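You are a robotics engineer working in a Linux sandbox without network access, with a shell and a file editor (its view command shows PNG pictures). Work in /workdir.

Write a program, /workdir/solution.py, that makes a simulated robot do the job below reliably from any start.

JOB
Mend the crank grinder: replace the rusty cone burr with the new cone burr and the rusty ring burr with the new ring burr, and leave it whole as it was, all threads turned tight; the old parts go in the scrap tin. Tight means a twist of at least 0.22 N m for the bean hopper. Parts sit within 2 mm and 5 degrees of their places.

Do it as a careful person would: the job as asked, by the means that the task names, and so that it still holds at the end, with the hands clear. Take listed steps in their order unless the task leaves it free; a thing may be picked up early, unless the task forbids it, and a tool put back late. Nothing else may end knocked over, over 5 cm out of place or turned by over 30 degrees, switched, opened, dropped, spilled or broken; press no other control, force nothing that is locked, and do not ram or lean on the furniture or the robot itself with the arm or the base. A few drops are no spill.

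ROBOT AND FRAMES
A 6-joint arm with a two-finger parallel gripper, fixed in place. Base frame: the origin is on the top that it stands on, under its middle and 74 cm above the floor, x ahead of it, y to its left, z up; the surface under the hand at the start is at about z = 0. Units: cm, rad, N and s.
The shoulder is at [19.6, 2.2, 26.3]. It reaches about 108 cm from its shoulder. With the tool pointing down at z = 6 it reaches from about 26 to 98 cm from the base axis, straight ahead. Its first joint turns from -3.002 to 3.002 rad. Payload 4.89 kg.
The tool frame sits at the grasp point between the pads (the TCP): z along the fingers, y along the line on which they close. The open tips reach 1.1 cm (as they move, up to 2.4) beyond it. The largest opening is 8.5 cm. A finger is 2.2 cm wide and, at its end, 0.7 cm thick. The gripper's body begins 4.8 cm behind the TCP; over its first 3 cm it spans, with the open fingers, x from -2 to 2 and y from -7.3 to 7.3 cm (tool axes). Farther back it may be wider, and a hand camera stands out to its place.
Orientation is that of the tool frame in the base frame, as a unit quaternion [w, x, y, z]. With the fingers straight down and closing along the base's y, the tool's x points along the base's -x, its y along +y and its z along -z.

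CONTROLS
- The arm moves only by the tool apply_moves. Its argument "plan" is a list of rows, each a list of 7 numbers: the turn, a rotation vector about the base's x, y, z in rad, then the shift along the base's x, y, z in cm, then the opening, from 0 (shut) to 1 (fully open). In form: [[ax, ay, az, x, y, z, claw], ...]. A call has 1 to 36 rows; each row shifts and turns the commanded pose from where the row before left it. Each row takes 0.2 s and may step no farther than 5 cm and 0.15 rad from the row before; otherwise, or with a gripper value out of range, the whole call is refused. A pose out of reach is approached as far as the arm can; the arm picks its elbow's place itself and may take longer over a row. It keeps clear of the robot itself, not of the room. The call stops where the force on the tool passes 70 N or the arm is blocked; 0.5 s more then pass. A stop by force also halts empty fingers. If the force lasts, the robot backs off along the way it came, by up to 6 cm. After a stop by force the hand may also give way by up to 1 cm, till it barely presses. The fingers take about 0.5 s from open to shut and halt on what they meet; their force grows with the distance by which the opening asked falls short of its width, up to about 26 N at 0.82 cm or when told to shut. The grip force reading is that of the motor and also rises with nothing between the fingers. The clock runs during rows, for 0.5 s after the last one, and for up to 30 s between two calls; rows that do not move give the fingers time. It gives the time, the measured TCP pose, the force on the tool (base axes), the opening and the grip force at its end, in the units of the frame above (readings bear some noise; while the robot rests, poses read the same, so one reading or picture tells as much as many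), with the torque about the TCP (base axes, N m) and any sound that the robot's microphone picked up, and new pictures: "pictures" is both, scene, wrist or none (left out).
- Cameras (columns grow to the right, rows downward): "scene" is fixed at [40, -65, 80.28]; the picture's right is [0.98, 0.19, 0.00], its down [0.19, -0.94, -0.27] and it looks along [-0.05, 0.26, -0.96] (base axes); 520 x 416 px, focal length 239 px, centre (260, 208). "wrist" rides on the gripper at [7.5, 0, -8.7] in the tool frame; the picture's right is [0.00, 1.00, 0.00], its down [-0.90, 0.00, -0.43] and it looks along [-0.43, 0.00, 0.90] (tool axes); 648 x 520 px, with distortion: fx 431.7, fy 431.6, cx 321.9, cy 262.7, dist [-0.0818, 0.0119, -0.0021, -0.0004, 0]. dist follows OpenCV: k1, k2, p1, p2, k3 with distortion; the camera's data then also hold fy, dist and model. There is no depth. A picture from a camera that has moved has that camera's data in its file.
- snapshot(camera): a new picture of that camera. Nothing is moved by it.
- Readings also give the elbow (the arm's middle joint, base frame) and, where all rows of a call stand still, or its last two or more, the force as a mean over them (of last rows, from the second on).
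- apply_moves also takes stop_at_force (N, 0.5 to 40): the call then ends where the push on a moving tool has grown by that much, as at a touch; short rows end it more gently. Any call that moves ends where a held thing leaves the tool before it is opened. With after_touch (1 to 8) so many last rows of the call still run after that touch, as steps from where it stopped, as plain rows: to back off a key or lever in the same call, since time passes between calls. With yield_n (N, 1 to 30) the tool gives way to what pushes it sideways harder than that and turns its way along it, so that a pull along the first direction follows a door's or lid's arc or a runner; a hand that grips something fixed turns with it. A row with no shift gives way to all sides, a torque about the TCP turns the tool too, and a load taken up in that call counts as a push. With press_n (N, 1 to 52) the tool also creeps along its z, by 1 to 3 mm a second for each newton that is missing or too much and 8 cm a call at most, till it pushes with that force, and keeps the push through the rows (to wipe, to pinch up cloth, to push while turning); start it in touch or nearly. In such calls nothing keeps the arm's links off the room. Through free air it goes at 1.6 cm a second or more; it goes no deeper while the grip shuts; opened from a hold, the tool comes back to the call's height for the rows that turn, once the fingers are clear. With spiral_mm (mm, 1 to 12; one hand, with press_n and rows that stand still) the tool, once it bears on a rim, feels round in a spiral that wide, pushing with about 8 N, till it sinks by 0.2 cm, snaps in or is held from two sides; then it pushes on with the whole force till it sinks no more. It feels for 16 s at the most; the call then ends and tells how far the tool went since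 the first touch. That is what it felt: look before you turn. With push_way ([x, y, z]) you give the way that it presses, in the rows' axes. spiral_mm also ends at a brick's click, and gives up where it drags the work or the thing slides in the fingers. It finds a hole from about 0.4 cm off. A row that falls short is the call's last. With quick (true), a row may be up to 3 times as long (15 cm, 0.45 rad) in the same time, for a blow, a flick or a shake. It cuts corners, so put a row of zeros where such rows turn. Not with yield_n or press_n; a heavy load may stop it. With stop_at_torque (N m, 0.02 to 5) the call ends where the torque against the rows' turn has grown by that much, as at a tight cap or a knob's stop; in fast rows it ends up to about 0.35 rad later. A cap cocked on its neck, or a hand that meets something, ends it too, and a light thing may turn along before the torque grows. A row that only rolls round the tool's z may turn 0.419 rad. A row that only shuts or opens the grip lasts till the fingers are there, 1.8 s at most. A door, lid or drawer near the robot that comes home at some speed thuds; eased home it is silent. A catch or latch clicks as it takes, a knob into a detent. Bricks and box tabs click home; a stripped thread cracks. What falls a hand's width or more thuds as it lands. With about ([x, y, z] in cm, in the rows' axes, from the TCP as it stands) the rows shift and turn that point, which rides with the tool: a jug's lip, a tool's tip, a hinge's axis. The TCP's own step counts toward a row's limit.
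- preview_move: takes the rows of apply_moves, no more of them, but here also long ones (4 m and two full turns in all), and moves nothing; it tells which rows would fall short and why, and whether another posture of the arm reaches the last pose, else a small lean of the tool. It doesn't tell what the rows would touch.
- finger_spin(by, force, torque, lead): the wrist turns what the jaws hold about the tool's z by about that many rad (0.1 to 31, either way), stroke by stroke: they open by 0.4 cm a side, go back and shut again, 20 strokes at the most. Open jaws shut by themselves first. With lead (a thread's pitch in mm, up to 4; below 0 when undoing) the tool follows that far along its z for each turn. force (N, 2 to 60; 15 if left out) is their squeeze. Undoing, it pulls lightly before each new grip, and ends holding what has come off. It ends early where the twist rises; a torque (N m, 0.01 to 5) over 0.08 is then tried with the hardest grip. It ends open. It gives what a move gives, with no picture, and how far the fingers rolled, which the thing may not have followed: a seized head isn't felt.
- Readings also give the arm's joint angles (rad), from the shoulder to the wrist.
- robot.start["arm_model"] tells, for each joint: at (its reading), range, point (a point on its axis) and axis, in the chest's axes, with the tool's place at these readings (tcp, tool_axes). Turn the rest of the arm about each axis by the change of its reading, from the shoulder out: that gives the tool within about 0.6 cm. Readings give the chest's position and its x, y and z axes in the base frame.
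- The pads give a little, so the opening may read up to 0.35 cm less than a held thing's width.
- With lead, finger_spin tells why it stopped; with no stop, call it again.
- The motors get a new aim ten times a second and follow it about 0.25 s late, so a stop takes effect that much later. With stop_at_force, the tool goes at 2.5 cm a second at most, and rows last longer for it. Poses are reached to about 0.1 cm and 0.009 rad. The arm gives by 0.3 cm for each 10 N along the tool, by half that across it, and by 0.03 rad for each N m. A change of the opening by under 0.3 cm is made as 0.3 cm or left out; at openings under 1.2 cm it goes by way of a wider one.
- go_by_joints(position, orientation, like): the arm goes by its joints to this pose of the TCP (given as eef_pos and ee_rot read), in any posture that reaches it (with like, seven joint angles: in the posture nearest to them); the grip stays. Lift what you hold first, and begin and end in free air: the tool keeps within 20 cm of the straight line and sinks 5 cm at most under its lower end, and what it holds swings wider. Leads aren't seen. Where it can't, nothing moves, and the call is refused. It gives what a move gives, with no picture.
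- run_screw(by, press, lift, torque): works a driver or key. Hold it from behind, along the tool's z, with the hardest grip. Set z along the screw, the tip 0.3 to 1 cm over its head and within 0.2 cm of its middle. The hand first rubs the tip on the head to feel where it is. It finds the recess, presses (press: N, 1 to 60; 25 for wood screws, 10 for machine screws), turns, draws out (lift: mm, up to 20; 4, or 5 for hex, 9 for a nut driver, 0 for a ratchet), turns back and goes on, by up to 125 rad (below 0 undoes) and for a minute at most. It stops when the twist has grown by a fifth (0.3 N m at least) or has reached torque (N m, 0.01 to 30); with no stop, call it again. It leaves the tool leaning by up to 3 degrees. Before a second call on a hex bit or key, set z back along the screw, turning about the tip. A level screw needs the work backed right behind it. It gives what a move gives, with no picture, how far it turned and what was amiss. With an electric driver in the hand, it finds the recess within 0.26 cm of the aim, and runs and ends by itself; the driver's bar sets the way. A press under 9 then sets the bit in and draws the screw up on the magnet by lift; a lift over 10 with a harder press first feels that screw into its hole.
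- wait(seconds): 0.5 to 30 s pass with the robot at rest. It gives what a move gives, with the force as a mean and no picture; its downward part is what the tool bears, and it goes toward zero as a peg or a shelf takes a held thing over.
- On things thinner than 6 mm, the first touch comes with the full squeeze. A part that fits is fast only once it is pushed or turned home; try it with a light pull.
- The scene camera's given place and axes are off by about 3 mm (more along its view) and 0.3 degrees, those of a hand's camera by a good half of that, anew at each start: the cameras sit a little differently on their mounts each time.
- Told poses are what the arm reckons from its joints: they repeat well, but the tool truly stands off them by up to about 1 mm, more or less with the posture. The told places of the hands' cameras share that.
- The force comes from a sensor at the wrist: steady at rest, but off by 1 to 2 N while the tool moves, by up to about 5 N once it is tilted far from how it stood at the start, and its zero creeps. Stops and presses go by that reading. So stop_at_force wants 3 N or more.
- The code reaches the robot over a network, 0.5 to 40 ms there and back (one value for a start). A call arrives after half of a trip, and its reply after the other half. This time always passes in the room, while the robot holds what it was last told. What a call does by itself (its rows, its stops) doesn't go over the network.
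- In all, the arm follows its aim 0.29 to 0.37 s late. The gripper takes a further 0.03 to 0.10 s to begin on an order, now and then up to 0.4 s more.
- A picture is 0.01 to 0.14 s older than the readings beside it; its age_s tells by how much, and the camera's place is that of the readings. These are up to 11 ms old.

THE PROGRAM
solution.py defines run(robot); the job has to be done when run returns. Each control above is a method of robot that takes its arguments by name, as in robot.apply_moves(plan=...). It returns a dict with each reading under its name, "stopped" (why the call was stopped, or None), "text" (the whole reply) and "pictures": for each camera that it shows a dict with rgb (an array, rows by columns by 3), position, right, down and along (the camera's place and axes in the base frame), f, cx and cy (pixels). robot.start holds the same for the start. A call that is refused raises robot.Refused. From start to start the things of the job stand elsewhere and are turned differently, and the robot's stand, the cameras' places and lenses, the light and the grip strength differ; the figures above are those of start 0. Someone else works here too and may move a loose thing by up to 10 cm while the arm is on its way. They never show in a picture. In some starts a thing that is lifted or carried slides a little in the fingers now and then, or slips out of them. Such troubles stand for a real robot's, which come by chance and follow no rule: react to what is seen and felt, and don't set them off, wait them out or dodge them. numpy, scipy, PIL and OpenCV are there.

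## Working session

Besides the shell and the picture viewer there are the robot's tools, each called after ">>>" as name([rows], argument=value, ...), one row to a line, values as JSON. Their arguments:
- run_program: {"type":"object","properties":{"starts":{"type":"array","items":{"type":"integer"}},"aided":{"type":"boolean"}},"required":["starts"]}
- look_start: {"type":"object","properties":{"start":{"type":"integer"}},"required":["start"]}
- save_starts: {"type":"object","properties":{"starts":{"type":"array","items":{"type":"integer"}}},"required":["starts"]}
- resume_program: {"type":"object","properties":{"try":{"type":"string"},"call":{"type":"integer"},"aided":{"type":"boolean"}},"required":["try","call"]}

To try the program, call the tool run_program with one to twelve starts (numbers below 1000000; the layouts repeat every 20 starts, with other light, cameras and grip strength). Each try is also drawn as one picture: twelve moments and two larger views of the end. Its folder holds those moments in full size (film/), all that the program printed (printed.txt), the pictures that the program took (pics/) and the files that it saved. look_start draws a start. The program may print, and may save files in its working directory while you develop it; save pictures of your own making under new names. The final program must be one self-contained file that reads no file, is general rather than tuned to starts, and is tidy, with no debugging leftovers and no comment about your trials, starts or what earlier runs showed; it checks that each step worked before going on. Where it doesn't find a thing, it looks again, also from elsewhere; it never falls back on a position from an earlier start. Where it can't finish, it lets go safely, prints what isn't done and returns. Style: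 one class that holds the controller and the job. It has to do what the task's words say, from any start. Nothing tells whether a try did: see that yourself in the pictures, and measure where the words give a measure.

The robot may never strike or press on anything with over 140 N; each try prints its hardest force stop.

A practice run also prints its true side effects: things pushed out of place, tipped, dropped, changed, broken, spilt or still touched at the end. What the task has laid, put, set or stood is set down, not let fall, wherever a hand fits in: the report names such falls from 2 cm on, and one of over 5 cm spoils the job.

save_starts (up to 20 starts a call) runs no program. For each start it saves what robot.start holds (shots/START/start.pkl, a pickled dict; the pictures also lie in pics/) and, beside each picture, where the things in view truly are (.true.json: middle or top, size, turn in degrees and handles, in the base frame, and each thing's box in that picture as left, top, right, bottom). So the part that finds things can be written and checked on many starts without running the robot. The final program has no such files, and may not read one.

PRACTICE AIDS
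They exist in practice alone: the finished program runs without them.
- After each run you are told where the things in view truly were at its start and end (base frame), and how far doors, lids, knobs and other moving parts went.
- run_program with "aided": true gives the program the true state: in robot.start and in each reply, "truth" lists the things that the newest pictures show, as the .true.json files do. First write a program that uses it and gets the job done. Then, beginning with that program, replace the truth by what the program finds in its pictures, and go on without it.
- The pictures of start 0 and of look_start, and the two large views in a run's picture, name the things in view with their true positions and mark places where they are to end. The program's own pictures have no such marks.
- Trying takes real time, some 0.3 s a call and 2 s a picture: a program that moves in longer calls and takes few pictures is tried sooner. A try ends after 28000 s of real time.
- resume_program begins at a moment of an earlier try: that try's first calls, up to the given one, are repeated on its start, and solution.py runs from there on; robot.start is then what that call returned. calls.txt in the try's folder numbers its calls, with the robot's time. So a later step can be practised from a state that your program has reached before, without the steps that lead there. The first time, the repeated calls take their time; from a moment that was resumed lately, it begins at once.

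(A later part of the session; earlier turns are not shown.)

```bash
cd /workdir; cat src/a_geometry.py src/b_arm.py
```

```text
"""Replaces the rusty cone burr and ring burr of a crank grinder with the new ones.

Things are found by matching the edges of simple shapes against the camera pictures.
Lengths are in cm, angles in rad, forces in N.
"""
import heapq
from functools import lru_cache
from types import SimpleNamespace

import cv2
import numpy as np
from scipy.spatial.transform import Rotation

UP = np.array([0.0, 0.0, 1.0])
DOWN = np.diag([-1.0, 1.0, -1.0])


def box(x, y, z, fillet=0.0, drawn=True, solid=True):
    """A box between the given limits: if drawn, its edges show; if solid, it hides and obstructs."""
    low, high = np.array([x, y, z], float).T
    return SimpleNamespace(is_box=True, middle=(low + high) / 2, half=(high - low) / 2,
                           fillet=fillet, drawn=drawn, solid=solid)


def lathe(outer, bore, rims):
    """A solid of revolution about z: its outer and inner profile and its sharp rims, as (z, radius)."""
    outer = np.array(outer, float)
    low, high, radius = outer[0, 0], outer[-1, 0], outer[:, 1].max()
    return SimpleNamespace(is_box=False, middle=UP * (low + high) / 2,
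                           half=np.array([radius, radius, (high - low) / 2]),
                           outer=outer, bore=np.array(bore, float), rims=rims, drawn=True, solid=True)


# The grinder's frame lies on the table under the burr axis: x toward the crank, y toward the back.
BOARD_TOP, PLATE_TOP, SEAT, NECK_TOP = 1.1, 3.0, 13.6, 14.9
TABLE = box((-200, 200), (-200, 200), (-20, 0), drawn=False)
BOARD = box((-24, 24), (-15.5, 17.5), (0, BOARD_TOP), 0.05)
LABEL = box((-22, -12), (-8.5, 10.5), (1.14, 1.15))
LEAFLET = [box((10, 56), (19 + 3 * k, 39 - 3 * k), (0, 9 * k + 9), drawn=False) for k in range(3)]
NECK = lathe([(SEAT, 2.57), (NECK_TOP, 2.57)], [(SEAT, 2.27), (NECK_TOP, 2.27)],
             [(NECK_TOP, 2.57), (NECK_TOP, 2.27)])
PLATE = box((-5.95, 5.95), (-6.47, 9.47), (BOARD_TOP, PLATE_TOP), 0.7)
HEAD = box((-4.17, 4.17), (-4.17, 8.64), (9.0, 13.52), 0.6)
GRINDER = [PLATE, HEAD, NECK, box((-3, 3), (3.5, 8.5), (PLATE_TOP, 9.0), drawn=False),
           box((4, 6.5), (4.7, 6.9), (5.5, 12), drawn=False), box((6, 9.6), (4.6, 7.0), (5.4, 7.9), drawn=False)]
TIN_RIM = box((-5.31, 5.31), (-7.31, 7.31), (1.84, 2.3), 0.14, solid=False)
TIN_FLOOR = box((-5.2, 5.2), (-7.2, 7.2), (0, 0.4), drawn=False)
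TIN_WALLS = [box(x, y, (0, 2.2), drawn=False)
             for x, y in (((-5.5, -5.2), (-7.5, 7.5)), ((5.2, 5.5), (-7.5, 7.5)),
                          ((-5.5, 5.5), (-7.5, -7.2)), ((-5.5, 5.5), (7.2, 7.5)))]

# A part's frame lies in the middle of its underside.
HOPPER = lathe([(0, 2.97), (8, 2.96)], [(0, 2.6), (2.8, 2.6), (2.81, 1.68), (3.2, 1.68), (3.21, 2.66), (8, 2.66)],
               [(0, 2.97), (0, 2.6), (2.7, 2.94), (3.2, 1.68), (8, 2.96), (8, 2.66)])
RING = lathe([(0, 2.15), (3, 2.15)], [(0, 1.49), (3, 1.79)], [(0, 2.15), (0, 1.49), (3, 2.15), (3, 1.79)])
CONE = lathe([(0, 1.4), (1.8, 0.8), (3.3, 0.8), (3.4, 0.7)], [(0, -1), (3.4, -1)], [(0, 1.4), (3.3, 0.8), (3.4, 0.7)])

# How each kind is handled: the height of the grip on it when taken from above, from the side and from
# below, how far the finger tips reach past that height, its tilt when it lies, and where its underside
# first meets the grinder and finally sits.
HOPPER_KIND = dict(shapes=[HOPPER], grip_heights=(5.0, 5.0, 3.0), bite=1.2, lying=np.pi / 2, meets=15.0, sits=13.8)
RING_KIND = dict(shapes=[RING], grip_heights=(2.35, 2.5, 0.8), bite=0.8, lying=np.pi / 2, meets=NECK_TOP, sits=SEAT,
                 key_period=np.pi, key_play=0.035, key_torque=0.2)
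CONE_KIND = dict(shapes=[CONE], grip_heights=(2.6, 2.95, 0.5), bite=0.7, lying=1.75, meets=15.4, sits=SEAT,
                 key_period=np.pi / 3, key_play=0.16, key_torque=0.1)
THREAD_PITCH_MM, MOST_SPIN = 3, 31
TIGHTENING_TORQUE = 0.32

# The hand and the arm.
FULL_OPENING = 8.5
CAMERA_PLACE = np.array([7.5, 0, -8.7])
CAMERA_SIGHT = np.array([-0.339, 0, 0.941])
MOUNT_SPREAD = (0.2, 0.2, 0.3, 0.004, 0.004, 0.004)
PIVOT = np.array([6.0, 0, 0])
SHOULDER_OFFSET, WRIST_LENGTH, LINK_RADIUS, FREE_RADIUS = 13.4, 24.2, 6.0, 45.0
MOST_ROLL, EASY_LEAN, MOST_LEAN = 2.7, np.radians(52), np.radians(72)
TRAVEL_HEIGHT, HOVER_HEIGHT, CLEAR_HEIGHT = 15.0, 19.5, 26.0
NEAR, FAR, OVERVIEW = 24.0, 36.0, 52.0

# Shares of an outline that the pictures must bear out.
FAINT, FAIR, GOOD = 0.28, 0.4, 0.55
RUST_REDNESS = 0.37
ATTEMPTS = 14

# Raised where a step went wrong and is to be tried again.
Setback = InterruptedError


def unit(v):
    return v / np.maximum(np.linalg.norm(v, axis=-1, keepdims=True), 1e-9)


def wrap(angle):
    return (angle + np.pi) % (2 * np.pi) - np.pi


def rot(vector):
    return Rotation.from_rotvec(vector).as_matrix()


def rotvec(matrix):
    return Rotation.from_matrix(matrix).as_rotvec()


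def swing(a, b):
    """The smallest turn, as a rotation vector, that takes direction a to direction b."""
    normal = np.cross(a, b)
    return unit(normal) * np.arctan2(np.linalg.norm(normal), np.dot(a, b))


def grid(*axes):
    return np.stack(np.meshgrid(*axes, indexing="ij"), -1).reshape(-1, len(axes))


def pose(place, axes):
    return SimpleNamespace(place=np.array(place, float), axes=axes)


def thing(name, shapes, place=(0, 0, 0), axes=np.eye(3), known=False, **more):
    return SimpleNamespace(name=name, shapes=shapes, place=np.array(place, float), axes=axes, known=known, **more)


def copy_of(body):
    return thing(body.name, body.shapes, body.place, body.axes)


def best_of(rated):
    """The best of the pairs (rating, candidate)."""
    return max(rated, key=lambda pair: pair[0])


def compose(a, b):
    return pose(to_world(a, b.place), a.axes @ b.axes)


def inverse(a):
    return pose(-a.place @ a.axes, a.axes.T)


def raised(a, height):
    return pose(a.place + UP * height, a.axes)


def backed(tool, length):
    return pose(tool.place - length * tool.axes[:, 2], tool.axes)


def put(body, at):
    body.place, body.axes = at.place.copy(), at.axes


def is_near(a, b, length, angle):
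    return np.linalg.norm(a.place - b.place) < length and np.linalg.norm(rotvec(a.axes.T @ b.axes)) < angle


def middle_of(body):
    return to_world(body, body.shapes[0].middle)


def solids(body):
    return [shape for shape in body.shapes if shape.solid]


def tilt_of(body):
    return np.arccos(np.clip(body.axes[2, 2], -1, 1))


def lean_of(tool):
    return np.pi - tilt_of(tool)


def to_local(body, points):
    return (points - body.place) @ body.axes


def to_world(body, points):
    return body.place + np.asarray(points, float) @ body.axes.T


def box_edges(shape, eye):
    """Points and tangents along the edges that bound a box as seen from eye."""
    offset, core = eye - shape.middle, shape.half - shape.fillet
    for k, i, j in ((0, 1, 2), (1, 2, 0), (2, 0, 1)):
        if core[k] < 1.5:
            continue
        tangent = np.eye(3)[k]
        steps = np.linspace(-1, 1, int(min(4 + 2 * core[k], 20))) * (core[k] - 1.0)
        for si, sj in ((-1, -1), (-1, 1), (1, -1), (1, 1)):
            if (si * offset[i] > shape.half[i]) != (sj * offset[j] > shape.half[j]):
                side = si * np.eye(3)[i] + sj * np.eye(3)[j]
                normal = unit(np.cross(tangent, offset - side * core))
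                start = shape.middle + side * core + shape.fillet * normal * np.sign(normal @ side)
                yield start + steps[:, None] * tangent, np.tile(tangent, (len(steps), 1))


def lathe_edges(shape, eye):
    """Points and tangents along the rims and the flanks of a solid of revolution."""
    for z, radius in shape.rims:
        a = np.linspace(0, 2 * np.pi, int(16 + 10 * radius), endpoint=False)
        yield (np.stack([radius * np.cos(a), radius * np.sin(a), z + 0 * a], 1),
               np.stack([-np.sin(a), np.cos(a), 0 * a], 1))
    for (z0, r0), (z1, r1) in zip(shape.outer, shape.outer[1:]):
        if z1 - z0 < 1.4:
            continue
        slope = (r1 - r0) / (z1 - z0)
        grazing = (r0 + slope * (eye[2] - z0)) / max(np.hypot(eye[0], eye[1]), 1e-6)
        if abs(grazing) < 0.9:
            count = int(2 + 2 * (z1 - z0) * np.hypot(eye[0], eye[1]) / np.linalg.norm(eye - shape.middle))
            steps = np.linspace(0.15, 0.85, count) * (z1 - z0)
            for a in np.arctan2(eye[1], eye[0]) + np.arccos(grazing) * np.array([-1, 1]):
                outward = np.array([np.cos(a), np.sin(a), 0.0])
                tangent = slope * outward + UP
                yield r0 * outward + z0 * UP + steps[:, None] * tangent, np.tile(unit(tangent), (count, 1))


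def hides(shape, points, eye):
    """Which of the points the shape hides from eye."""
    rays = unit(eye - points)
    if shape.is_box:
        half = np.maximum(shape.half - 0.3 * shape.fillet - 0.04, 0)
        ends = (shape.middle + np.array([-half, half])[:, None] - points) / np.where(rays == 0, 1e-9, rays)
        return np.maximum(ends.min(0).max(1), 0.1) < ends.max(0).min(1)
    size, nearest = np.linalg.norm(shape.half), ((shape.middle - points) * rays).sum(1, keepdims=True)
    close = np.linalg.norm(points + nearest * rays - shape.middle, axis=1) < size
    steps = nearest[close] + np.linspace(-size, size, 48)
    spots = points[close, None] + steps[..., None] * rays[close, None]
    radius, z = np.hypot(spots[..., 0], spots[..., 1]), spots[..., 2]
    within = (steps > 0.03) & (abs(z - shape.middle[2]) < shape.half[2] - 0.03)
    under_skin = within & (radius < np.interp(z, *shape.outer.T) - 0.03)
    past_bore = within & (radius > np.interp(z, *shape.bore.T) + 0.03)
    close[close] = under_skin.any(1) & past_bore.any(1)
    return close


def hidden(bodies, points, eye):
    covered = np.zeros(len(points), bool)
    for body in bodies:
        for shape in solids(body):
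            covered |= hides(shape, to_local(body, points), to_local(body, eye))
    return covered


def outline(body, eye, others=()):
    """The points and tangents of the body's edges that can be seen from eye; points in line count once."""
    pieces = [piece for shape in body.shapes if shape.drawn
              for piece in (box_edges if shape.is_box else lathe_edges)(shape, to_local(body, eye))]
    points, tangents = (np.concatenate(column) for column in zip(*pieces))
    points = to_world(body, points)
    seen = np.flatnonzero(~hidden([body, *others], points, eye))
    cells = np.round(unit(points[seen] - eye) * np.linalg.norm(body.place - eye) / 0.25) @ [1, 1e4, 1e8]
    seen = np.sort(seen[np.unique(cells, return_index=True)[1]])
    return points[seen], tangents[seen] @ body.axes.T


def distance(body, points):
    """How far the points lie outside the body; hollow parts count as filled."""
    local, gaps = to_local(body, points), []
    for shape in solids(body):
        beyond = abs(local - shape.middle) - shape.half
        if not shape.is_box:
            radius = np.interp(local[..., 2], *shape.outer.T)
            beyond = np.stack([np.hypot(local[..., 0], local[..., 1]) - radius, beyond[..., 2]], -1)
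        gaps.append(np.linalg.norm(np.maximum(beyond, 0), axis=-1) + np.minimum(beyond.max(-1), 0))
    return np.min(gaps, 0)


def finger_tip(opening):
    return 2.4 - 1.3 * (max(opening - 1.2, 0) / 7.3) ** 2


def finger_boxes(opening):
    """The pads and links of both fingers, in the tool frame."""
    tip, inner = finger_tip(opening), opening / 2
    limits = [(1.1, inner, inner + 0.75, tip - 3.75, tip),
              (0.9, inner + 0.7, inner + 1.3, tip - 3.75, tip - 0.8),
              (1.4, inner + 0.3, inner + 3.1, tip - 6, tip - 3.6),
              (2.0, inner, max(inner + 3.1, 6.3), -8, tip - 5.4)]
    return [box((-x, x), sorted((side * y0, side * y1)), (z0, z1))
            for x, y0, y1, z0, z1 in limits for side in (-1, 1)]


def corners(shape):
    return shape.middle + shape.half * grid((-1, 1), (-1, 1), (-1, 1))


def lowest_point(part, axes):
    """From a part's origin to the point on which it would rest if it were turned like axes."""
    axis = axes[:, 2]
    downhill = unit(axis * axis[2] - UP) * (abs(axis[2]) < 0.999)
    rim = part.shapes[0].outer @ np.stack([axis, downhill])
    return rim[rim[:, 2] < rim[:, 2].min() + 0.03].mean(0)


def leanings(tilts):
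    """Frames whose z leans by each of the tilts, all the way round."""
    return [rot(UP * a) @ rot([0, tilt, 0]) for tilt in tilts
            for a in np.linspace(0, 2 * np.pi, max(round(24 * np.sin(tilt)), 1), endpoint=False)]


def skin(shape, spacing):
    """Points all over a shape."""
    if shape.is_box:
        return shape.middle + grid(*(np.linspace(-half, half, 2 + int(2 * half / spacing)) for half in shape.half))
    z, a = grid(np.linspace(*shape.outer[[0, -1], 0], 2 + int(2 * shape.half[2] / spacing)),
                np.arange(16) * np.pi / 8).T
    radius = np.interp(z, *shape.outer.T)
    return np.stack([radius * np.cos(a), radius * np.sin(a), z], 1)


@lru_cache(maxsize=None)
def hand_points(opening):
    """Points all over the fingers, the gripper's body and the camera, in the tool frame."""
    body = [box((-2, 2), (-4, 4), (-8, -4.8)), box((-5.6, -3.4), (-1.7, 1.7), (-11.8, -7.3)),
            box((3.8, 10.1), (-1.4, 1.4), (-12, -8.2)), lathe([(-20, 4), (-8, 3.8)], [], [])]
    return np.vstack([skin(shape, 1.2) for shape in finger_boxes(opening)] + [skin(shape, 1.8) for shape in body])


def wrist_frame(place, along):
    """For a tool at place that points along: its axes with the last joint at zero, and the elbow's axis."""
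    wrist = place - WRIST_LENGTH * along - PIVOT
    bearing = np.arctan2(wrist[1], wrist[0]) - np.arcsin(min(SHOULDER_OFFSET / np.hypot(wrist[0], wrist[1]), 1))
    sideways = np.array([-np.sin(bearing), np.cos(bearing), 0])
    x = unit(np.cross(sideways, along))
    return np.stack([x, np.cross(along, x), along], 1), sideways


def roll_of(tool):
    """The angle of the last joint."""
    return rotvec(wrist_frame(tool.place, tool.axes[:, 2])[0].T @ tool.axes)[2]


def link_points(tool):
    """Points along the middle of the wrist's links and the lower forearm."""
    axes, sideways = wrist_frame(tool.place, tool.axes[:, 2])
    wrist = tool.place - WRIST_LENGTH * tool.axes[:, 2]
    knee = wrist + 10 * axes[:, 0]
    forearm = knee - 12.7 * sideways
    joints = [wrist, knee, forearm, forearm + 15 * unit(PIVOT + 65 * UP - forearm)]
    return np.vstack([np.linspace(a, b, 4) for a, b in zip(joints, joints[1:])])


def path(start, goal, step, turn):
    """Poses from start to goal that go round the arm's base and keep the wrist's roll within its range."""
    def state(tool):
        x, y, z = tool.place
        return np.array([np.hypot(x, y), np.arctan2(y, x), z, roll_of(tool), *swing(-UP, tool.axes[:, 2])])

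    def poses(count):
        for radius, bearing, z, roll, *lean in np.linspace(state(start), state(goal), count + 1):
            place = np.array([radius * np.cos(bearing), radius * np.sin(bearing), z])
            yield pose(place, wrist_frame(place, rot(lean) @ -UP)[0] @ rot(UP * roll))

    rough = rows_along(list(poses(8)))
    most = max(np.linalg.norm(rough[:, 3:], axis=1).max() / step, np.linalg.norm(rough[:, :3], axis=1).max() / turn)
    return list(poses(int(8 * most) + 1))


def rows_along(poses):
    return np.array([[*rotvec(b.axes @ a.axes.T), *(b.place - a.place)] for a, b in zip(poses, poses[1:])])

class GrinderMender:
    """Sees the grinder and its parts, moves the arm and does the repair."""

    def __init__(self, robot):
        self.robot = robot
        self.mount = np.zeros(6)
        self.chance = np.random.default_rng(0)
        self.setbacks = 0
        self.claw = 1.0
        self.held = self.grip = self.tool = self.opening = None
        self.read(robot.start)
        self.aim = self.tool
        self.table = thing("table", [TABLE], known=True)
        self.board = thing("board", [BOARD, LABEL])
        self.leaflet = thing("leaflet", LEAFLET)
        self.grinder = thing("grinder", GRINDER)
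        self.tin = thing("scrap tin", [TIN_RIM, TIN_FLOOR, *TIN_WALLS])
        self.parts = [thing(name, rusty="rusty" in name, settled=False, views=[], **kind) for name, kind in (
            ("bean hopper", HOPPER_KIND), ("rusty ring burr", RING_KIND), ("rusty cone burr", CONE_KIND),
            ("new cone burr", CONE_KIND), ("new ring burr", RING_KIND))]
        self.hopper, self.old_ring, self.old_cone, self.new_cone, self.new_ring = self.parts

    def standing(self, *without):
        """The things known to stand on the board or the table."""
        left_out = [body.name for body in (*without, self.held) if body]
        return [body for body in (self.grinder, self.tin, self.leaflet, *self.parts)
                if body.known and body.name not in left_out]

    # Moving

    def read(self, reply):
        w, x, y, z = reply["ee_rot"]
        self.tool = pose(reply["eef_pos"], Rotation.from_quat([x, y, z, w]).as_matrix())
        self.opening = reply["width"]
        if self.held:
            put(self.held, compose(self.tool, self.grip))

    def grips(self, part):
        """Whether the fingers stand as far apart as the part is wide or long."""
        heights, radii = part.shapes[0].outer.T
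        return 2 * min(*radii, heights[-1] / 2) - 0.4 < self.opening < 2 * radii.max() + 0.9

    def send(self, rows, **options):
        """Runs the rows and gives the reply; anything but a clean run or a touch asked for is a setback."""
        reply = self.robot.apply_moves(plan=[[*map(float, row), self.claw] for row in rows], **options)
        self.read(reply)
        aim, stopped = self.aim, reply["stopped"] or ""
        for row in rows:
            aim = pose(aim.place + row[3:], rot(row[:3]) @ aim.axes)
        lag, twist = self.tool.place - aim.place, rotvec(self.tool.axes @ aim.axes.T)
        led = stopped or "press_n" in options
        followed = not led and np.linalg.norm(lag) < 0.5 and np.linalg.norm(twist) < 0.05
        self.aim = pose(aim.place + 0.4 * lag, rot(0.4 * twist) @ aim.axes) if followed else self.tool
        if self.held and "left the tool" in stopped:
            self.read(self.robot.wait(seconds=1))
        if self.held and not self.grips(self.held):
            self.held.known, self.held = False, None
            raise Setback("it slipped out of the fingers")
        if any(sign in stopped for sign in ("left the tool", "limit", "blocked")):
            raise Setback(stopped)
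        if not led and np.linalg.norm(lag) > 1.5:
            raise Setback("the arm fell short")
        return reply

    def follow(self, poses, **options):
        """Moves through the poses; tells whether a touch ended the move."""
        rows = rows_along(poses)
        return any(self.send(rows[k:k + 36], **options)["stopped"] for k in range(0, len(rows), 36))

    def move(self, goal, step=3.5, **options):
        return self.follow(path(self.aim, goal, step, 0.14), **options)

    def set_opening(self, opening):
        claw = float(np.clip(opening / FULL_OPENING, 0, 1))
        if claw != self.claw:
            self.claw = claw
            self.send(np.zeros((1, 6)))

    def spin(self, angle, **options):
        """Turns the hopper along its thread, by a positive angle to tighten; tells why that stopped, if it did."""
        way, left, stopped = int(np.sign(angle)), abs(angle), None
        while not stopped and left > 1:
            reply = self.robot.finger_spin(by=way * left, force=30, lead=way * THREAD_PITCH_MM, **options)
            left -= max(abs(reply.get("fingers rolled", 0)), 5)
            stopped = reply["stopped"]
            self.read(reply)
        self.aim = self.tool
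        self.claw = 0.0 if "still held" in (stopped or "") else min(self.opening / FULL_OPENING, 1.0)
        return stopped or ""

    # Planning

    def gaps(self, tools, opening, bodies, load=False):
        """How far hand, wrist and, with load, the held part stay from each of the bodies at all these poses."""
        points = hand_points(round(opening, 1))
        if load and self.held:
            points = np.vstack([points, to_world(self.grip, skin(self.held.shapes[0], 1.2))])
        points = np.vstack([to_world(tool, points) for tool in tools])
        links = np.vstack([link_points(tool) for tool in tools])
        return np.array([min(distance(body, points).min(), distance(body, links).min() - LINK_RADIUS)
                         for body in bodies])

    def obstacles(self, *without):
        return [self.table, *[self.board] * self.board.known, *self.standing(*without)]

    def route(self, goal):
        """The corners of a way up, across and down to goal."""
        far = np.linalg.norm((goal.place - self.aim.place)[:2]) > 4
        height = max(self.aim.place[2], goal.place[2], TRAVEL_HEIGHT * far)
        while True:
            ends = [raised(end, height - end.place[2]) for end in (self.aim, goal)]
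            if height > 45 or self.gaps(path(*ends, 2, 0.3), self.opening, self.obstacles(), True).min() > 2:
                return [*ends, goal]
            height += 1.5

    def travel(self, goal):
        """Goes to goal by its route, and feels its way on the last stretch down."""
        for corner in self.route(goal):
            sinking = corner.place[2] < min(self.aim.place[2] - 1, CLEAR_HEIGHT)
            options = dict(stop_at_force=12) if sinking else {}
            if not is_near(self.aim, corner, 0.1, 0.01) and self.move(corner, **options):
                raise Setback("the hand met something on its way")

    def reaches(self, goal, standoff):
        turns = [self.aim, *self.route(backed(goal, standoff)), goal]
        poses = [self.aim] + [p for a, b in zip(turns, turns[1:]) for p in path(a, b, 12, 0.6)[1:]]
        reply = self.robot.preview_move(plan=[[*map(float, row), self.claw] for row in rows_along(poses)[:36]])
        return "row" not in str(reply.get("would fall short"))

    def choose(self, options, standoff=0.0, least=0.08, target=None):
        """The best of the options (cost, tool pose, openings) that the arm reaches with the hand clear.

        The hand comes in along its fingers from standoff, at the first of the openings, round target.
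        """
        bodies, roll_now = self.obstacles(target), roll_of(self.aim)
        queue = []
        for k, (cost, tool, _) in enumerate(options):
            if lean_of(tool) < MOST_LEAN and abs(roll := roll_of(tool)) < MOST_ROLL:
                strain = 0.1 * abs(roll - roll_now) + 0.1 * roll ** 2 + 25 * (lean_of(tool) > EASY_LEAN)
                variety = self.chance.random() * min(self.setbacks, 3) * 0.5
                queue.append((cost + strain + variety, k, False))
        heapq.heapify(queue)
        previews = 0
        while queue and previews < 60:
            cost, k, clear = heapq.heappop(queue)
            _, tool, openings = options[k]
            if clear:
                previews += 1
                if self.reaches(tool, standoff):
                    return tool, openings[0]
                continue
            way = [backed(tool, length) for length in np.linspace(0, standoff, 3)]
            way += [raised(way[-1], height) for height in (4, 8)]
            gaps = np.minimum(self.gaps(way, openings[0], bodies), self.gaps([tool], openings[-1], bodies))
            if gaps.min() > least and (not target or self.gaps(way[:2], openings[0], [target])[0] > 0.1):
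                heapq.heappush(queue, (cost + 0.7 * (np.maximum(least + 1.5 - gaps, 0) ** 2).sum(), k, True))
        raise Setback("the hand finds no clear way")
```

```bash
cd /workdir; cat src/c_vision.py src/d_finding.py
```

```text
    # Seeing

    def make_view(self, picture, covers=None):
        """Undistorts a picture and finds its edges; for the hand camera, covers are sets of points to mask."""
        lens = np.array([[picture["f"], 0, picture["cx"]],
                         [0, picture.get("fy", picture["f"]), picture["cy"]], [0, 0, 1]])
        rgb = np.float32(picture["rgb"])
        size = rgb.shape[1::-1]
        maps = cv2.initUndistortRectifyMap(lens, picture.get("dist"), None, lens, size, cv2.CV_32FC1)
        rgb = np.maximum(cv2.remap(rgb, *maps, cv2.INTER_CUBIC, borderMode=cv2.BORDER_REPLICATE), 0)
        view = SimpleNamespace(lens=lens, size=np.array(size), rgb=rgb, on_hand=covers is not None,
                               position=np.array(picture["position"], float), free=np.ones(size[::-1], np.uint8),
                               axes=np.stack([picture[key] for key in ("right", "down", "along")], 1))
        for points in covers or ():
            cv2.fillConvexPoly(view.free, cv2.convexHull(np.int32(self.project(view, points))), 0)
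        view.free = cv2.erode(view.free, np.ones((7, 7), np.uint8), borderType=cv2.BORDER_CONSTANT, borderValue=0)
        smooth = cv2.GaussianBlur(np.sqrt(rgb + 16), (0, 0), 1.0)
        dx, dy = (cv2.Scharr(smooth, cv2.CV_32F, *order) for order in ((1, 0), (0, 1)))
        energy = (dx * dx + dy * dy).sum(2)
        noise = np.percentile(energy[view.free > 0], 35) + 0.05
        doubled = np.dstack([(dx * dx - dy * dy).sum(2), 2 * (dx * dy).sum(2)]) * view.free[..., None]
        view.edges = np.float32(doubled / noise)
        view.field = np.float32(doubled / (energy + 4 * noise)[..., None]).view(np.complex64)[..., 0]
        return view

    def camera(self, view):
        """The camera's place and the matrix that takes offsets from it to homogeneous pixels."""
        mount = self.mount if view.on_hand else np.zeros(6)
        return view.position + view.axes @ mount[:3], view.lens @ (view.axes @ rot(mount[3:])).T

    def project(self, view, points):
        eye, matrix = self.camera(view)
        spots = (points - eye) @ matrix.T
        return spots[..., :2] / np.maximum(spots[..., 2:], 0.5)

    def pixel(self, view, image, points):
        """The image's values where the points are seen; the border stands for all that lies outside."""
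        column, row = np.moveaxis(np.int32(np.clip(self.project(view, points) + 0.5, 0, view.size - 1)), -1, 0)
        return image[row, column]

    def trace(self, view, body, others=()):
        """The body's edge points in view, their pixels and the normals there, as complex numbers."""
        points, tangents = outline(body, self.camera(view)[0], [b for b in others if b.name != body.name])
        pixels = self.project(view, points)
        along = unit(self.project(view, points + 0.01 * tangents) - pixels)
        return points, pixels, along[:, 1] - 1j * along[:, 0]

    def rating(self, views, body, others=()):
        """How well the views' edges follow the body's outline (-1 to 1), and how many points tell."""
        votes = []
        for view in views:
            points, _, normals = self.trace(view, body, others)
            free = self.pixel(view, view.free, points) > 0
            votes.extend((self.pixel(view, view.field, points) / normals ** 2).real[free])
        return sum(votes) / (len(votes) + 10), len(votes)

    def colour(self, views, body, low, high):
        """The logarithm of the body's red and green between two heights on it, where nothing big hides it."""
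        points = skin(body.shapes[0], 0.5) * [0.9, 0.9, 1]
        points = to_world(body, points[(low <= points[:, 2]) & (points[:, 2] <= high)])
        screens = [] if self.on_axis(body, 1.0) else self.standing(body)
        colours = np.vstack([self.pixel(view, view.rgb, points)[
            (self.pixel(view, view.free, points) > 0) & ~hidden(screens, points, self.camera(view)[0])]
            for view in views])
        return np.median(np.log(colours[:, :2] + 4), 0) if len(colours) else np.full(2, np.nan)

    def looks_like(self, part, trial, views):
        """Whether the colours are the part's: rusty or not, or amber above a dark collar for the hopper."""
        if part is self.hopper:
            red, green = np.transpose([self.colour(views, trial, *heights) for heights in ((0, 2.7), (5.3, 8))])
            return red[1] > red[0] - 0.12 and (red - green).max() > -0.1
        red, green = self.colour(views, trial, 0, 4)
        return red - green > RUST_REDNESS if part.rusty else red - green < RUST_REDNESS

    def match(self, view, body, others, reach):
        """Seeks an edge within reach pixels across each outline point.

        Gives the points, how their pixels move across the edge as they move, the edges' offsets and weights.
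        """
        points, pixels, normals = self.trace(view, body, others)
        keep = self.pixel(view, view.free, points) > 0
        points, pixels, normals = points[keep], pixels[keep], normals[keep]
        if not len(points):
            return points, points, np.zeros(0), np.zeros(0)
        across = np.stack([normals.real, normals.imag], 1)
        steps = np.arange(-np.ceil(reach) - 1, np.ceil(reach) + 1.5)
        spots = np.float32(pixels[:, None] + steps[:, None] * across[:, None])
        edges = cv2.remap(view.edges, spots, None, cv2.INTER_CUBIC).view(np.complex64)[..., 0]
        aligned = (edges / normals[:, None] ** 2).real
        strength = np.sqrt(np.maximum(aligned, 0))
        before, here, after = strength[:, :-2], strength[:, 1:-1], strength[:, 2:]
        peak = (here > before) & (here >= after) & (here > 1.8) & (aligned > 0.7 * abs(edges))[:, 1:-1]
        offset = steps[1:-1] + 0.5 * (after - before) / np.maximum(2 * here - before - after, 1e-6)
        weight = peak * here ** 2 / (here ** 2 + 16)
        best = np.arange(len(points)), (weight * np.exp(-(steps[1:-1] / reach) ** 2)).argmax(1)
        eye, matrix = self.camera(view)
        slope = across @ matrix[:2] - (across * pixels).sum(1)[:, None] * matrix[2]
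        return points, slope / ((points - eye) @ matrix[2])[:, None], offset[best] * peak[best], weight[best]

    def fit(self, views, bodies, others=(), reach=4.0, calibrate=False):
        """Moves the bodies till their outlines lie on the views' edges.

        bodies are pairs of a body and the spread of its present place and turn along its own axes.
        With calibrate the hand camera's place on its mount is fitted as well.
        """
        count = 6 * len(bodies) + 6
        spread = np.concatenate([s for _, s in bodies] + [MOUNT_SPREAD if calibrate else [1e-6] * 6])
        moved = np.append(np.zeros(count - 6), self.mount * calibrate)
        for span in (*np.geomspace(reach, 1.5, 6), 1.5, 1.5):
            normal, pull = np.diag(spread ** -2.0), -moved * spread ** -2.0
            for view in views:
                eye = self.camera(view)[0]
                for k, (body, _) in enumerate(bodies):
                    points, slope, offset, weight = self.match(view, body, others, span)
                    rows = np.zeros((len(points), count))
                    rows[:, 6 * k:6 * k + 6] = np.hstack([slope @ body.axes,
                                                          np.cross(points - body.place, slope) @ body.axes])
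                    rows[:, -6:] = -np.hstack([slope @ view.axes, np.cross(points - eye, slope) @ view.axes])
                    weighted = rows.T * weight / (1 + (2.5 * offset / span) ** 2)
                    normal += weighted @ rows
                    pull += weighted @ offset
            step = np.linalg.solve(normal, pull)
            moved += step
            for (body, _), change in zip(bodies, step.reshape(-1, 6)):
                body.place, body.axes = to_world(body, change[:3]), body.axes @ rot(change[3:])
            if calibrate:
                self.mount = moved[-6:].copy()

    def scan(self, views, body, spots, postures, others=()):
        """Tries the body on each spot in each posture, a pair of axes and the offset from origin to spot.

        Gives the best placings, best first.
        """
        tiles = np.unique(spots // [6, 6, 8], axis=0, return_inverse=True)[1].ravel()
        lift = UP * body.shapes[0].middle[2]
        sights = [(self.pixel(view, view.free, spots + lift) > 0) & ~hidden(others, spots + lift, self.camera(view)[0])
                  for view in views]
        found = []
        for tile in range(tiles.max() + 1):
            here = spots[tiles == tile]
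            seen = [(view, sight[tiles == tile]) for view, sight in zip(views, sights) if sight[tiles == tile].any()]
            for axes, offset in postures if seen else ():
                trial = thing(body.name, body.shapes, here.mean(0) - offset, axes)
                votes = sum(sight * self.votes(view, trial, here - here.mean(0)) for view, sight in seen)
                scores = votes / (sum(sight for _, sight in seen) + 0.5)
                trial.place = here[scores.argmax()] - offset
                found.append((scores.max(), trial))
        return [trial for _, trial in sorted(found, key=lambda pair: -pair[0])]

    def votes(self, view, body, shifts):
        """The support for the body's outline after each of the shifts."""
        points, _, normals = self.trace(view, body)
        every = 1 + len(points) // 70
        eye, matrix = self.camera(view)
        u, v, w = (np.float32(shifts @ row)[:, None] + np.float32((points[::every] - eye) @ row) for row in matrix)
        maps = (np.clip(coordinate / np.maximum(w, 1), -9, 9999) for coordinate in (u, v))
        field = cv2.remap(view.field[..., None].view(np.float32), *maps, cv2.INTER_LINEAR)
        return (field.view(np.complex64)[..., 0] @ np.complex64(normals[::every] ** -2)).real / (u.shape[1] + 2)

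    def colour_guesses(self, view, places):
        """Those places, with their turns, at which the view shows most like grinder, board, label and table."""
        red, green, blue = np.moveaxis(cv2.GaussianBlur(view.rgb, (0, 0), 1.0) + 8, 2, 0)
        looks = np.dstack([3 * np.log((green + blue) / (2 * red)), np.log(green)])
        board = grid(np.linspace(-22.8, 22.8, 13), np.linspace(-14.3, 16.3, 9), [BOARD_TOP])
        board = board[(abs(board[:, 0]) > 21) | (abs(board[:, 1] - 1) > 14)]
        patches = [(board, (0, 0)), (board * [1.13, 1.18, 0], (-1.1, 0.2)),
                   (grid((-20, -17, -14), np.linspace(-6, 8, 5), [BOARD_TOP]), (0, 0.65)),
                   (grid((-2.5, 0, 2.5), (4.5, 6, 7.5), [SEAT]), (2.2, -0.6)),
                   (grid((-4.5, 4.5), (-5, 0, 4, 8), [PLATE_TOP]), (2.2, -0.6))]
        points = np.vstack([patch for patch, _ in patches])
        pattern = np.vstack([np.tile(look, (len(patch), 1)) for patch, look in patches])
        pattern -= pattern.mean(0)
        found = []
        for yaw in np.arange(0, 2 * np.pi, 0.1):
            spots = places[:, None] + points @ rot(UP * yaw).T
            free = self.pixel(view, view.free, spots)[..., None] > 0
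            seen = free * self.pixel(view, looks, spots)
            seen = free * (seen - seen.sum(1, keepdims=True) / (free.sum(1, keepdims=True) + 1e-6))
            scores = (seen * pattern).sum((1, 2)) / np.sqrt((seen ** 2).sum((1, 2)) + 5)
            found += [(scores[k], pose(places[k], rot(UP * yaw))) for k in np.argsort(-scores)[:3]]
        guesses = []
        for _, guess in sorted(found, key=lambda pair: -pair[0]):
            if all(np.linalg.norm(guess.place - other.place) > 6 or abs(rotvec(guess.axes.T @ other.axes)[2]) > 0.3
                   for other in guesses):
                guesses.append(guess)
        return guesses[:5]

    def seek_board(self, view, middle, reach):
        """The pose at which the board's and the label's edges fit the view best, and its rating."""
        steps = np.arange(-reach, reach, 1 + reach / 60)
        places = [middle[0], middle[1], 0] + grid(steps, steps, [0])
        places = places[abs(np.linalg.norm(places, axis=1) - 62) < 33]
        best = (0, None)
        for guess in self.colour_guesses(view, places) if len(places) else ():
            for frame in (guess, compose(guess, pose(2 * BOARD.middle * [1, 1, 0], rot(UP * np.pi)))):
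                board = thing("board", self.board.shapes, frame.place, frame.axes)
                span = 2.5 * view.lens[0, 0] / np.linalg.norm(view.position - board.place)
                for pixels in (span, span / 2):
                    self.fit([view], [(board, (2, 2, 1e-3, 1e-4, 1e-4, 0.1))], reach=max(pixels, 2))
                best = best_of([best, (self.rating([view], board)[0], board)])
        return best

    # Finding

    def look(self):
        """A view from the hand camera at rest; the pose of a held part is measured from it on the way."""
        picture = self.send(np.zeros((1, 6)), pictures="wrist")["pictures"]["wrist"]
        covers = [to_world(self.tool, corners(shape)) for shape in finger_boxes(self.opening)]
        if self.held:
            self.measure_grip(self.make_view(picture, covers))
            covers.append(to_world(self.held, skin(self.held.shapes[0], 1.2)))
        return self.make_view(picture, covers)

    def measure_grip(self, view):
        """Notes where the held part sits between the fingers, in which it may have slid or tipped."""
        part = self.held
        trials = [copy_of(part)]
        spread = (0.15, 0.04, 0.15, 0.004, 0.05, 1e-4)
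        self.fit([view], [(trials[0], spread)], reach=3)
        if self.rating([view], trials[0])[0] < GOOD:
            pivot = UP * part.grip_heights[0]
            slides = grid(np.arange(-1, 1.01, 0.08), [0], np.arange(-0.8, 2 * part.bite + 1.2, 0.08))
            tipped = [part.axes @ rot([0, angle, 0]) for angle in np.arange(-0.7, 0.71, 0.05)]
            trials += self.scan([view], part, to_world(part, pivot) + slides @ self.tool.axes.T,
                                [(axes, axes @ pivot) for axes in tipped])[:6]
            for trial in trials[1:]:
                self.fit([view], [(trial, spread)], reach=3)
        ratings = np.array([self.rating([view], trial)[0] for trial in trials])
        ratings[0] += 0.05
        if ratings.max() > FAIR:
            put(part, trials[ratings.argmax()])
            self.grip = compose(inverse(self.tool), part)

    def look_at(self, point, length, count):
        """Views of a point from about that far, from count different sides."""
        if not self.held:
            self.set_opening(FULL_OPENING)
        screens = [body for body in self.standing() if distance(body, point) > 0.3]
        around = point + grid((-1.5, 1.5), (-1.5, 1.5), [0])
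        views, taken = [], []
        for _ in range(count):
            options = []
            for yaw, farther in grid(np.arange(16) * np.pi / 8, (0, 4, 8, 14)):
                axes = rot(UP * yaw) @ DOWN
                eye = point - axes @ CAMERA_SIGHT * (length + farther)
                apart = min([np.linalg.norm(rotvec(axes.T @ other)) for other in taken] + [2.0])
                cost = 0.15 * farther + 6 * hidden(screens, around, eye).mean() - 2 * apart
                options.append((cost, pose(eye - axes @ CAMERA_PLACE, axes), [self.opening]))
            goal, _ = self.choose(options, least=8 if self.held else 2.2)
            self.travel(goal)
            taken.append(goal.axes)
            views.append(self.look())
        return views

    def ground(self, middle, reach, step, tops):
        """Spots round middle, each on the table or the last of the tops (body, box) that lies there."""
        steps = np.arange(-reach, reach, step)
        spots = [middle[0], middle[1], 0] + grid(steps, steps, [0])
        for body, top in tops:
            local = to_local(body, spots)
            over = (abs(local - top.middle) < top.half)[:, :2].all(1)
            local[:, 2] = top.middle[2] + top.half[2]
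            spots[over, 2] = to_world(body, local[over])[:, 2]
        return spots

    def track(self, views):
        """Checks grinder and tin against the views and follows them; tells whether both were where believed."""
        stayed = True
        for body, spread, enough in ((self.grinder, (0.3, 0.3, 1e-3, 1e-4, 1e-4, 0.04), 65),
                                     (self.tin, (0.3, 0.3, 0.1, 0.02, 0.02, 0.04), 30)):
            others = self.standing(body)
            rating, count = self.rating(views, body, others)
            if body.known and (count < enough or rating > (GOOD if count > 80 else FAINT)):
                continue
            trials = [copy_of(body)]
            self.fit(views, [(trials[0], spread)], others, reach=6)
            if self.rating(views, trials[0], others)[0] < GOOD:
                others = [other for other in others if not self.on_axis(other, 1.0)]
                spots = self.ground(body.place, 13, 0.3, [(self.board, BOARD)] * (body is self.tin))
                turned = [(rot(UP * angle) @ body.axes, 0 * UP) for angle in np.arange(-0.7, 0.71, 0.05)]
                trials += self.scan(views[-2:], body, spots, turned, others)[:4]
                for trial in trials[1:]:
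                    self.fit(views, [(trial, spread)], others, reach=4)
            rating, best = best_of([(self.rating(views, trial, others)[0], trial) for trial in trials]
                                   + [(rating + 0.1, body)] * body.known)
            if body.known and (rating < FAIR or not is_near(best, body, 2.0, 0.25)):
                body.known = False
                raise Setback(f"the {body.name} is not where it was")
            if rating > FAIR and not (body.known and is_near(best, body, 0.4, 0.06)):
                stayed, body.known = False, True
                self.shift(body, best)
        return stayed

    def shift(self, body, found):
        """Takes on the body's new pose, and moves along what sits in it."""
        for part in self.parts:
            if part.known and part is not self.held and (
                    self.in_tin(part.place) if body is self.tin else self.on_axis(part, 1.0)):
                put(part, compose(found, compose(inverse(body), part)))
        put(body, found)

    def centre_grinder(self, views):
        """Measures the grinder's place more exactly from close views of its neck."""
        grinder, others, steps = self.grinder, self.standing(self.grinder), np.arange(-0.9, 0.9, 0.06)
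        turned = [(rot(UP * angle) @ grinder.axes, 0 * UP) for angle in np.arange(-0.12, 0.13, 0.02)]
        trials = [copy_of(grinder), *self.scan(views, grinder, grinder.place + grid(steps, steps, [0]), turned)[:5]]
        for trial in trials:
            self.fit(views, [(trial, (0.3, 0.3, 1e-3, 1e-4, 1e-4, 0.04))], others, reach=3)
        put(grinder, best_of([(GOOD, grinder)] + [(self.rating(views, t, others)[0], t) for t in trials])[1])

    def on_axis(self, body, within):
        x, y, z = to_local(self.grinder, body.place)
        return np.hypot(x, y) < within and z > SEAT - 1

    def find_fixtures(self):
        for body in (self.grinder, self.tin):
            for length in (FAR, OVERVIEW):
                if not body.known:
                    self.track(self.look_at(middle_of(body), length, 2))
            if not body.known:
                raise Setback(f"the {body.name} is not to be seen")

    def refine(self, part, trial, views):
        """Fits a trial pose of the part to the views; gives its rating, or 0 if its colours are wrong."""
        others = self.standing(part)
        self.fit(views, [(trial, (0.3, 0.3, 0.3, 0.15, 0.15, 1e-4))], others, reach=3)
        if tilt_of(trial) < 0.045:
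            put(trial, pose(middle_of(trial) - part.shapes[0].middle, np.eye(3)))
            self.fit(views, [(trial, (0.1, 0.1, 0.1, 1e-4, 1e-4, 1e-4))], others, reach=2)
        return self.rating(views, trial, others)[0] * self.looks_like(part, trial, views)

    def search(self, part, views, middle, reach, tilts, step=0.2):
        """Seeks the part round middle, resting on anything at any of the tilts; gives the best rating and pose."""
        tops = [(self.board, BOARD), (self.grinder, PLATE)] + [(self.tin, TIN_FLOOR)] * self.tin.known
        head = to_world(self.grinder, np.vstack([
            grid(np.arange(-4.2, 4.2, step), np.arange(-4.2, 8.7, step), [SEAT]),
            grid(np.arange(-2.8, 2.8, step), np.arange(-2.8, 2.8, step), np.arange(SEAT + 0.3, 15.6, 0.3))]))
        spots = np.vstack([self.ground(middle, reach, step, tops), head[(abs(head - middle)[:, :2] < reach).all(1)]])
        postures = [(axes, lowest_point(part, axes)) for axes in leanings(tilts)]
        trials = self.scan(views, part, spots, postures, self.standing(part))[:12]
        return best_of([(self.refine(part, trial, views), trial) for trial in trials] + [(0, part)])

    def inspect(self, part):
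        """Measures the part from close by where it is believed to be; tells whether it is there."""
        part.views = self.look_at(middle_of(part), NEAR, 2)
        self.track(part.views)
        found = copy_of(part)
        rating = self.refine(part, found, part.views)
        for tilts in ([0], np.linspace(0, np.pi, 19)):
            if rating < GOOD:
                reach = 0.8 + np.linalg.norm(part.shapes[0].half)
                rating, found = best_of([(rating, found),
                                         self.search(part, part.views, middle_of(part), reach, tilts, 0.15)])
        flipped = copy_of(found)
        put(flipped, compose(found, pose(2 * part.shapes[0].middle, DOWN)))
        rated = [(rating, found), (self.refine(part, flipped, part.views) - 0.05, flipped)]
        if self.on_axis(found, 0.8):
            self.centre_grinder(part.views)
            for height in (0, 0.5, 1.0, 1.5):
                seated = thing(part.name, part.shapes, self.grinder.place + UP * (part.sits + height))
                rated.append((self.refine(part, seated, part.views), seated))
        rating, found = best_of(rated)
        part.known = rating > FAIR + 0.06
        if part.known:
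            put(part, found)
            if self.on_axis(part, 0.15) and tilt_of(part) < 0.02:
                self.grinder.place[:2] = (self.grinder.place[:2] + part.place[:2]) / 2
        return part.known

    def locate(self, part):
        """Finds the part: where it was last, else round there, else farther and farther away."""
        if part.known and self.inspect(part):
            return
        last = middle_of(part) * [1, 1, 0] + 3 * UP
        areas = to_world(self.board, grid(np.arange(-36, 37, 18), np.arange(-36, 19, 18), [3]))
        for middle in [last, *sorted(areas, key=lambda area: np.linalg.norm(area - last))]:
            if not 25 < np.linalg.norm(middle) < 100 or distance(self.leaflet, middle) < 0:
                continue
            views = self.look_at(middle, FAR, 3)
            self.track(views)
            searches = [[0], [part.lying, np.pi], np.linspace(0.22, 2.7, 12)]
            for tilts in searches[:3 if np.linalg.norm(middle - last) < 20 else 2]:
                rating, trial = self.search(part, views, middle, 13, tilts)
                if rating > (FAINT if len(tilts) > 2 else FAIR):
                    put(part, trial)
                    if self.inspect(part):
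                        return
        raise RuntimeError(f"the {part.name} is nowhere to be seen")

    def overviews(self):
        """Views in which to seek the board: from the fixed camera, and from the hand as it goes round."""
        yield self.make_view(self.robot.start["pictures"]["scene"])
        bearing = np.arctan2(self.tool.place[1], self.tool.place[0])
        yield self.look()
        for angle in sorted(np.arange(-1.8, 1.9, 0.6), key=lambda angle: abs(angle - bearing)):
            yield from self.look_at(rot(UP * angle) @ [58, 0, 5], OVERVIEW, 1)
            yield self.make_view(self.robot.snapshot(camera="scene")["pictures"]["scene"])

    def find_board(self):
        """Finds the board and gives the hand camera's view of it."""
        for overview in self.overviews():
            rating, guess = self.seek_board(overview, (0, 0), 95)
            if rating > FAINT:
                views = self.look_at(guess.place + 5 * UP, OVERVIEW, 1)
                rating, board = self.seek_board(views[0], guess.place, 10)
                if rating > FAIR:
                    put(self.board, board)
                    put(self.leaflet, board)
                    self.board.known = self.leaflet.known = True
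                    return views
        raise RuntimeError("the grinder is nowhere to be seen")

    def survey(self):
        """Finds everything, and how the hand camera sits on its mount by rolling it over the hopper."""
        views = self.find_board()
        put(self.grinder, self.board)
        put(self.tin, compose(self.board, pose((17.5, -3, BOARD_TOP), np.eye(3))))
        above = self.board.place + 30 * UP
        for roll in (-2.3, -0.8, 0.8, 2.3):
            self.travel(pose(above, wrist_frame(above, -UP)[0] @ rot(UP * roll)))
            views.append(self.look())
        flat = (0.5, 0.5, 0.02, 1e-4, 1e-4, 0.02)
        self.fit(views, [(self.board, flat)], [self.grinder], reach=8, calibrate=True)
        put(self.grinder, self.board)
        self.track(views)
        self.find_fixtures()
        for part in (self.hopper, self.old_ring, self.old_cone):
            put(part, raised(self.grinder, part.sits))
            part.known = True
        self.fit(views, [(self.hopper, (0.2, 0.2, 0.03, 1e-4, 1e-4, 1e-4))], reach=5)
        if self.rating(views, self.hopper)[0] > FAINT:
            self.fit(views, [(self.board, flat), (self.hopper, (0.2, 0.2, 0.03, 1e-4, 1e-4, 1e-4))],
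                     [self.grinder, self.hopper], reach=4, calibrate=True)
        label = to_world(self.board, LABEL.middle)
        views = views[1:] + self.look_at(label, FAR + 4, 2)
        for part in (self.new_cone, self.new_ring):
            rating, trial = self.search(part, views, self.board.place, 34, [0])
            part.known = rating > FAIR
            put(part, trial if part.known else pose(label, np.eye(3)))
            if not part.known:
                self.locate(part)
        return True
```

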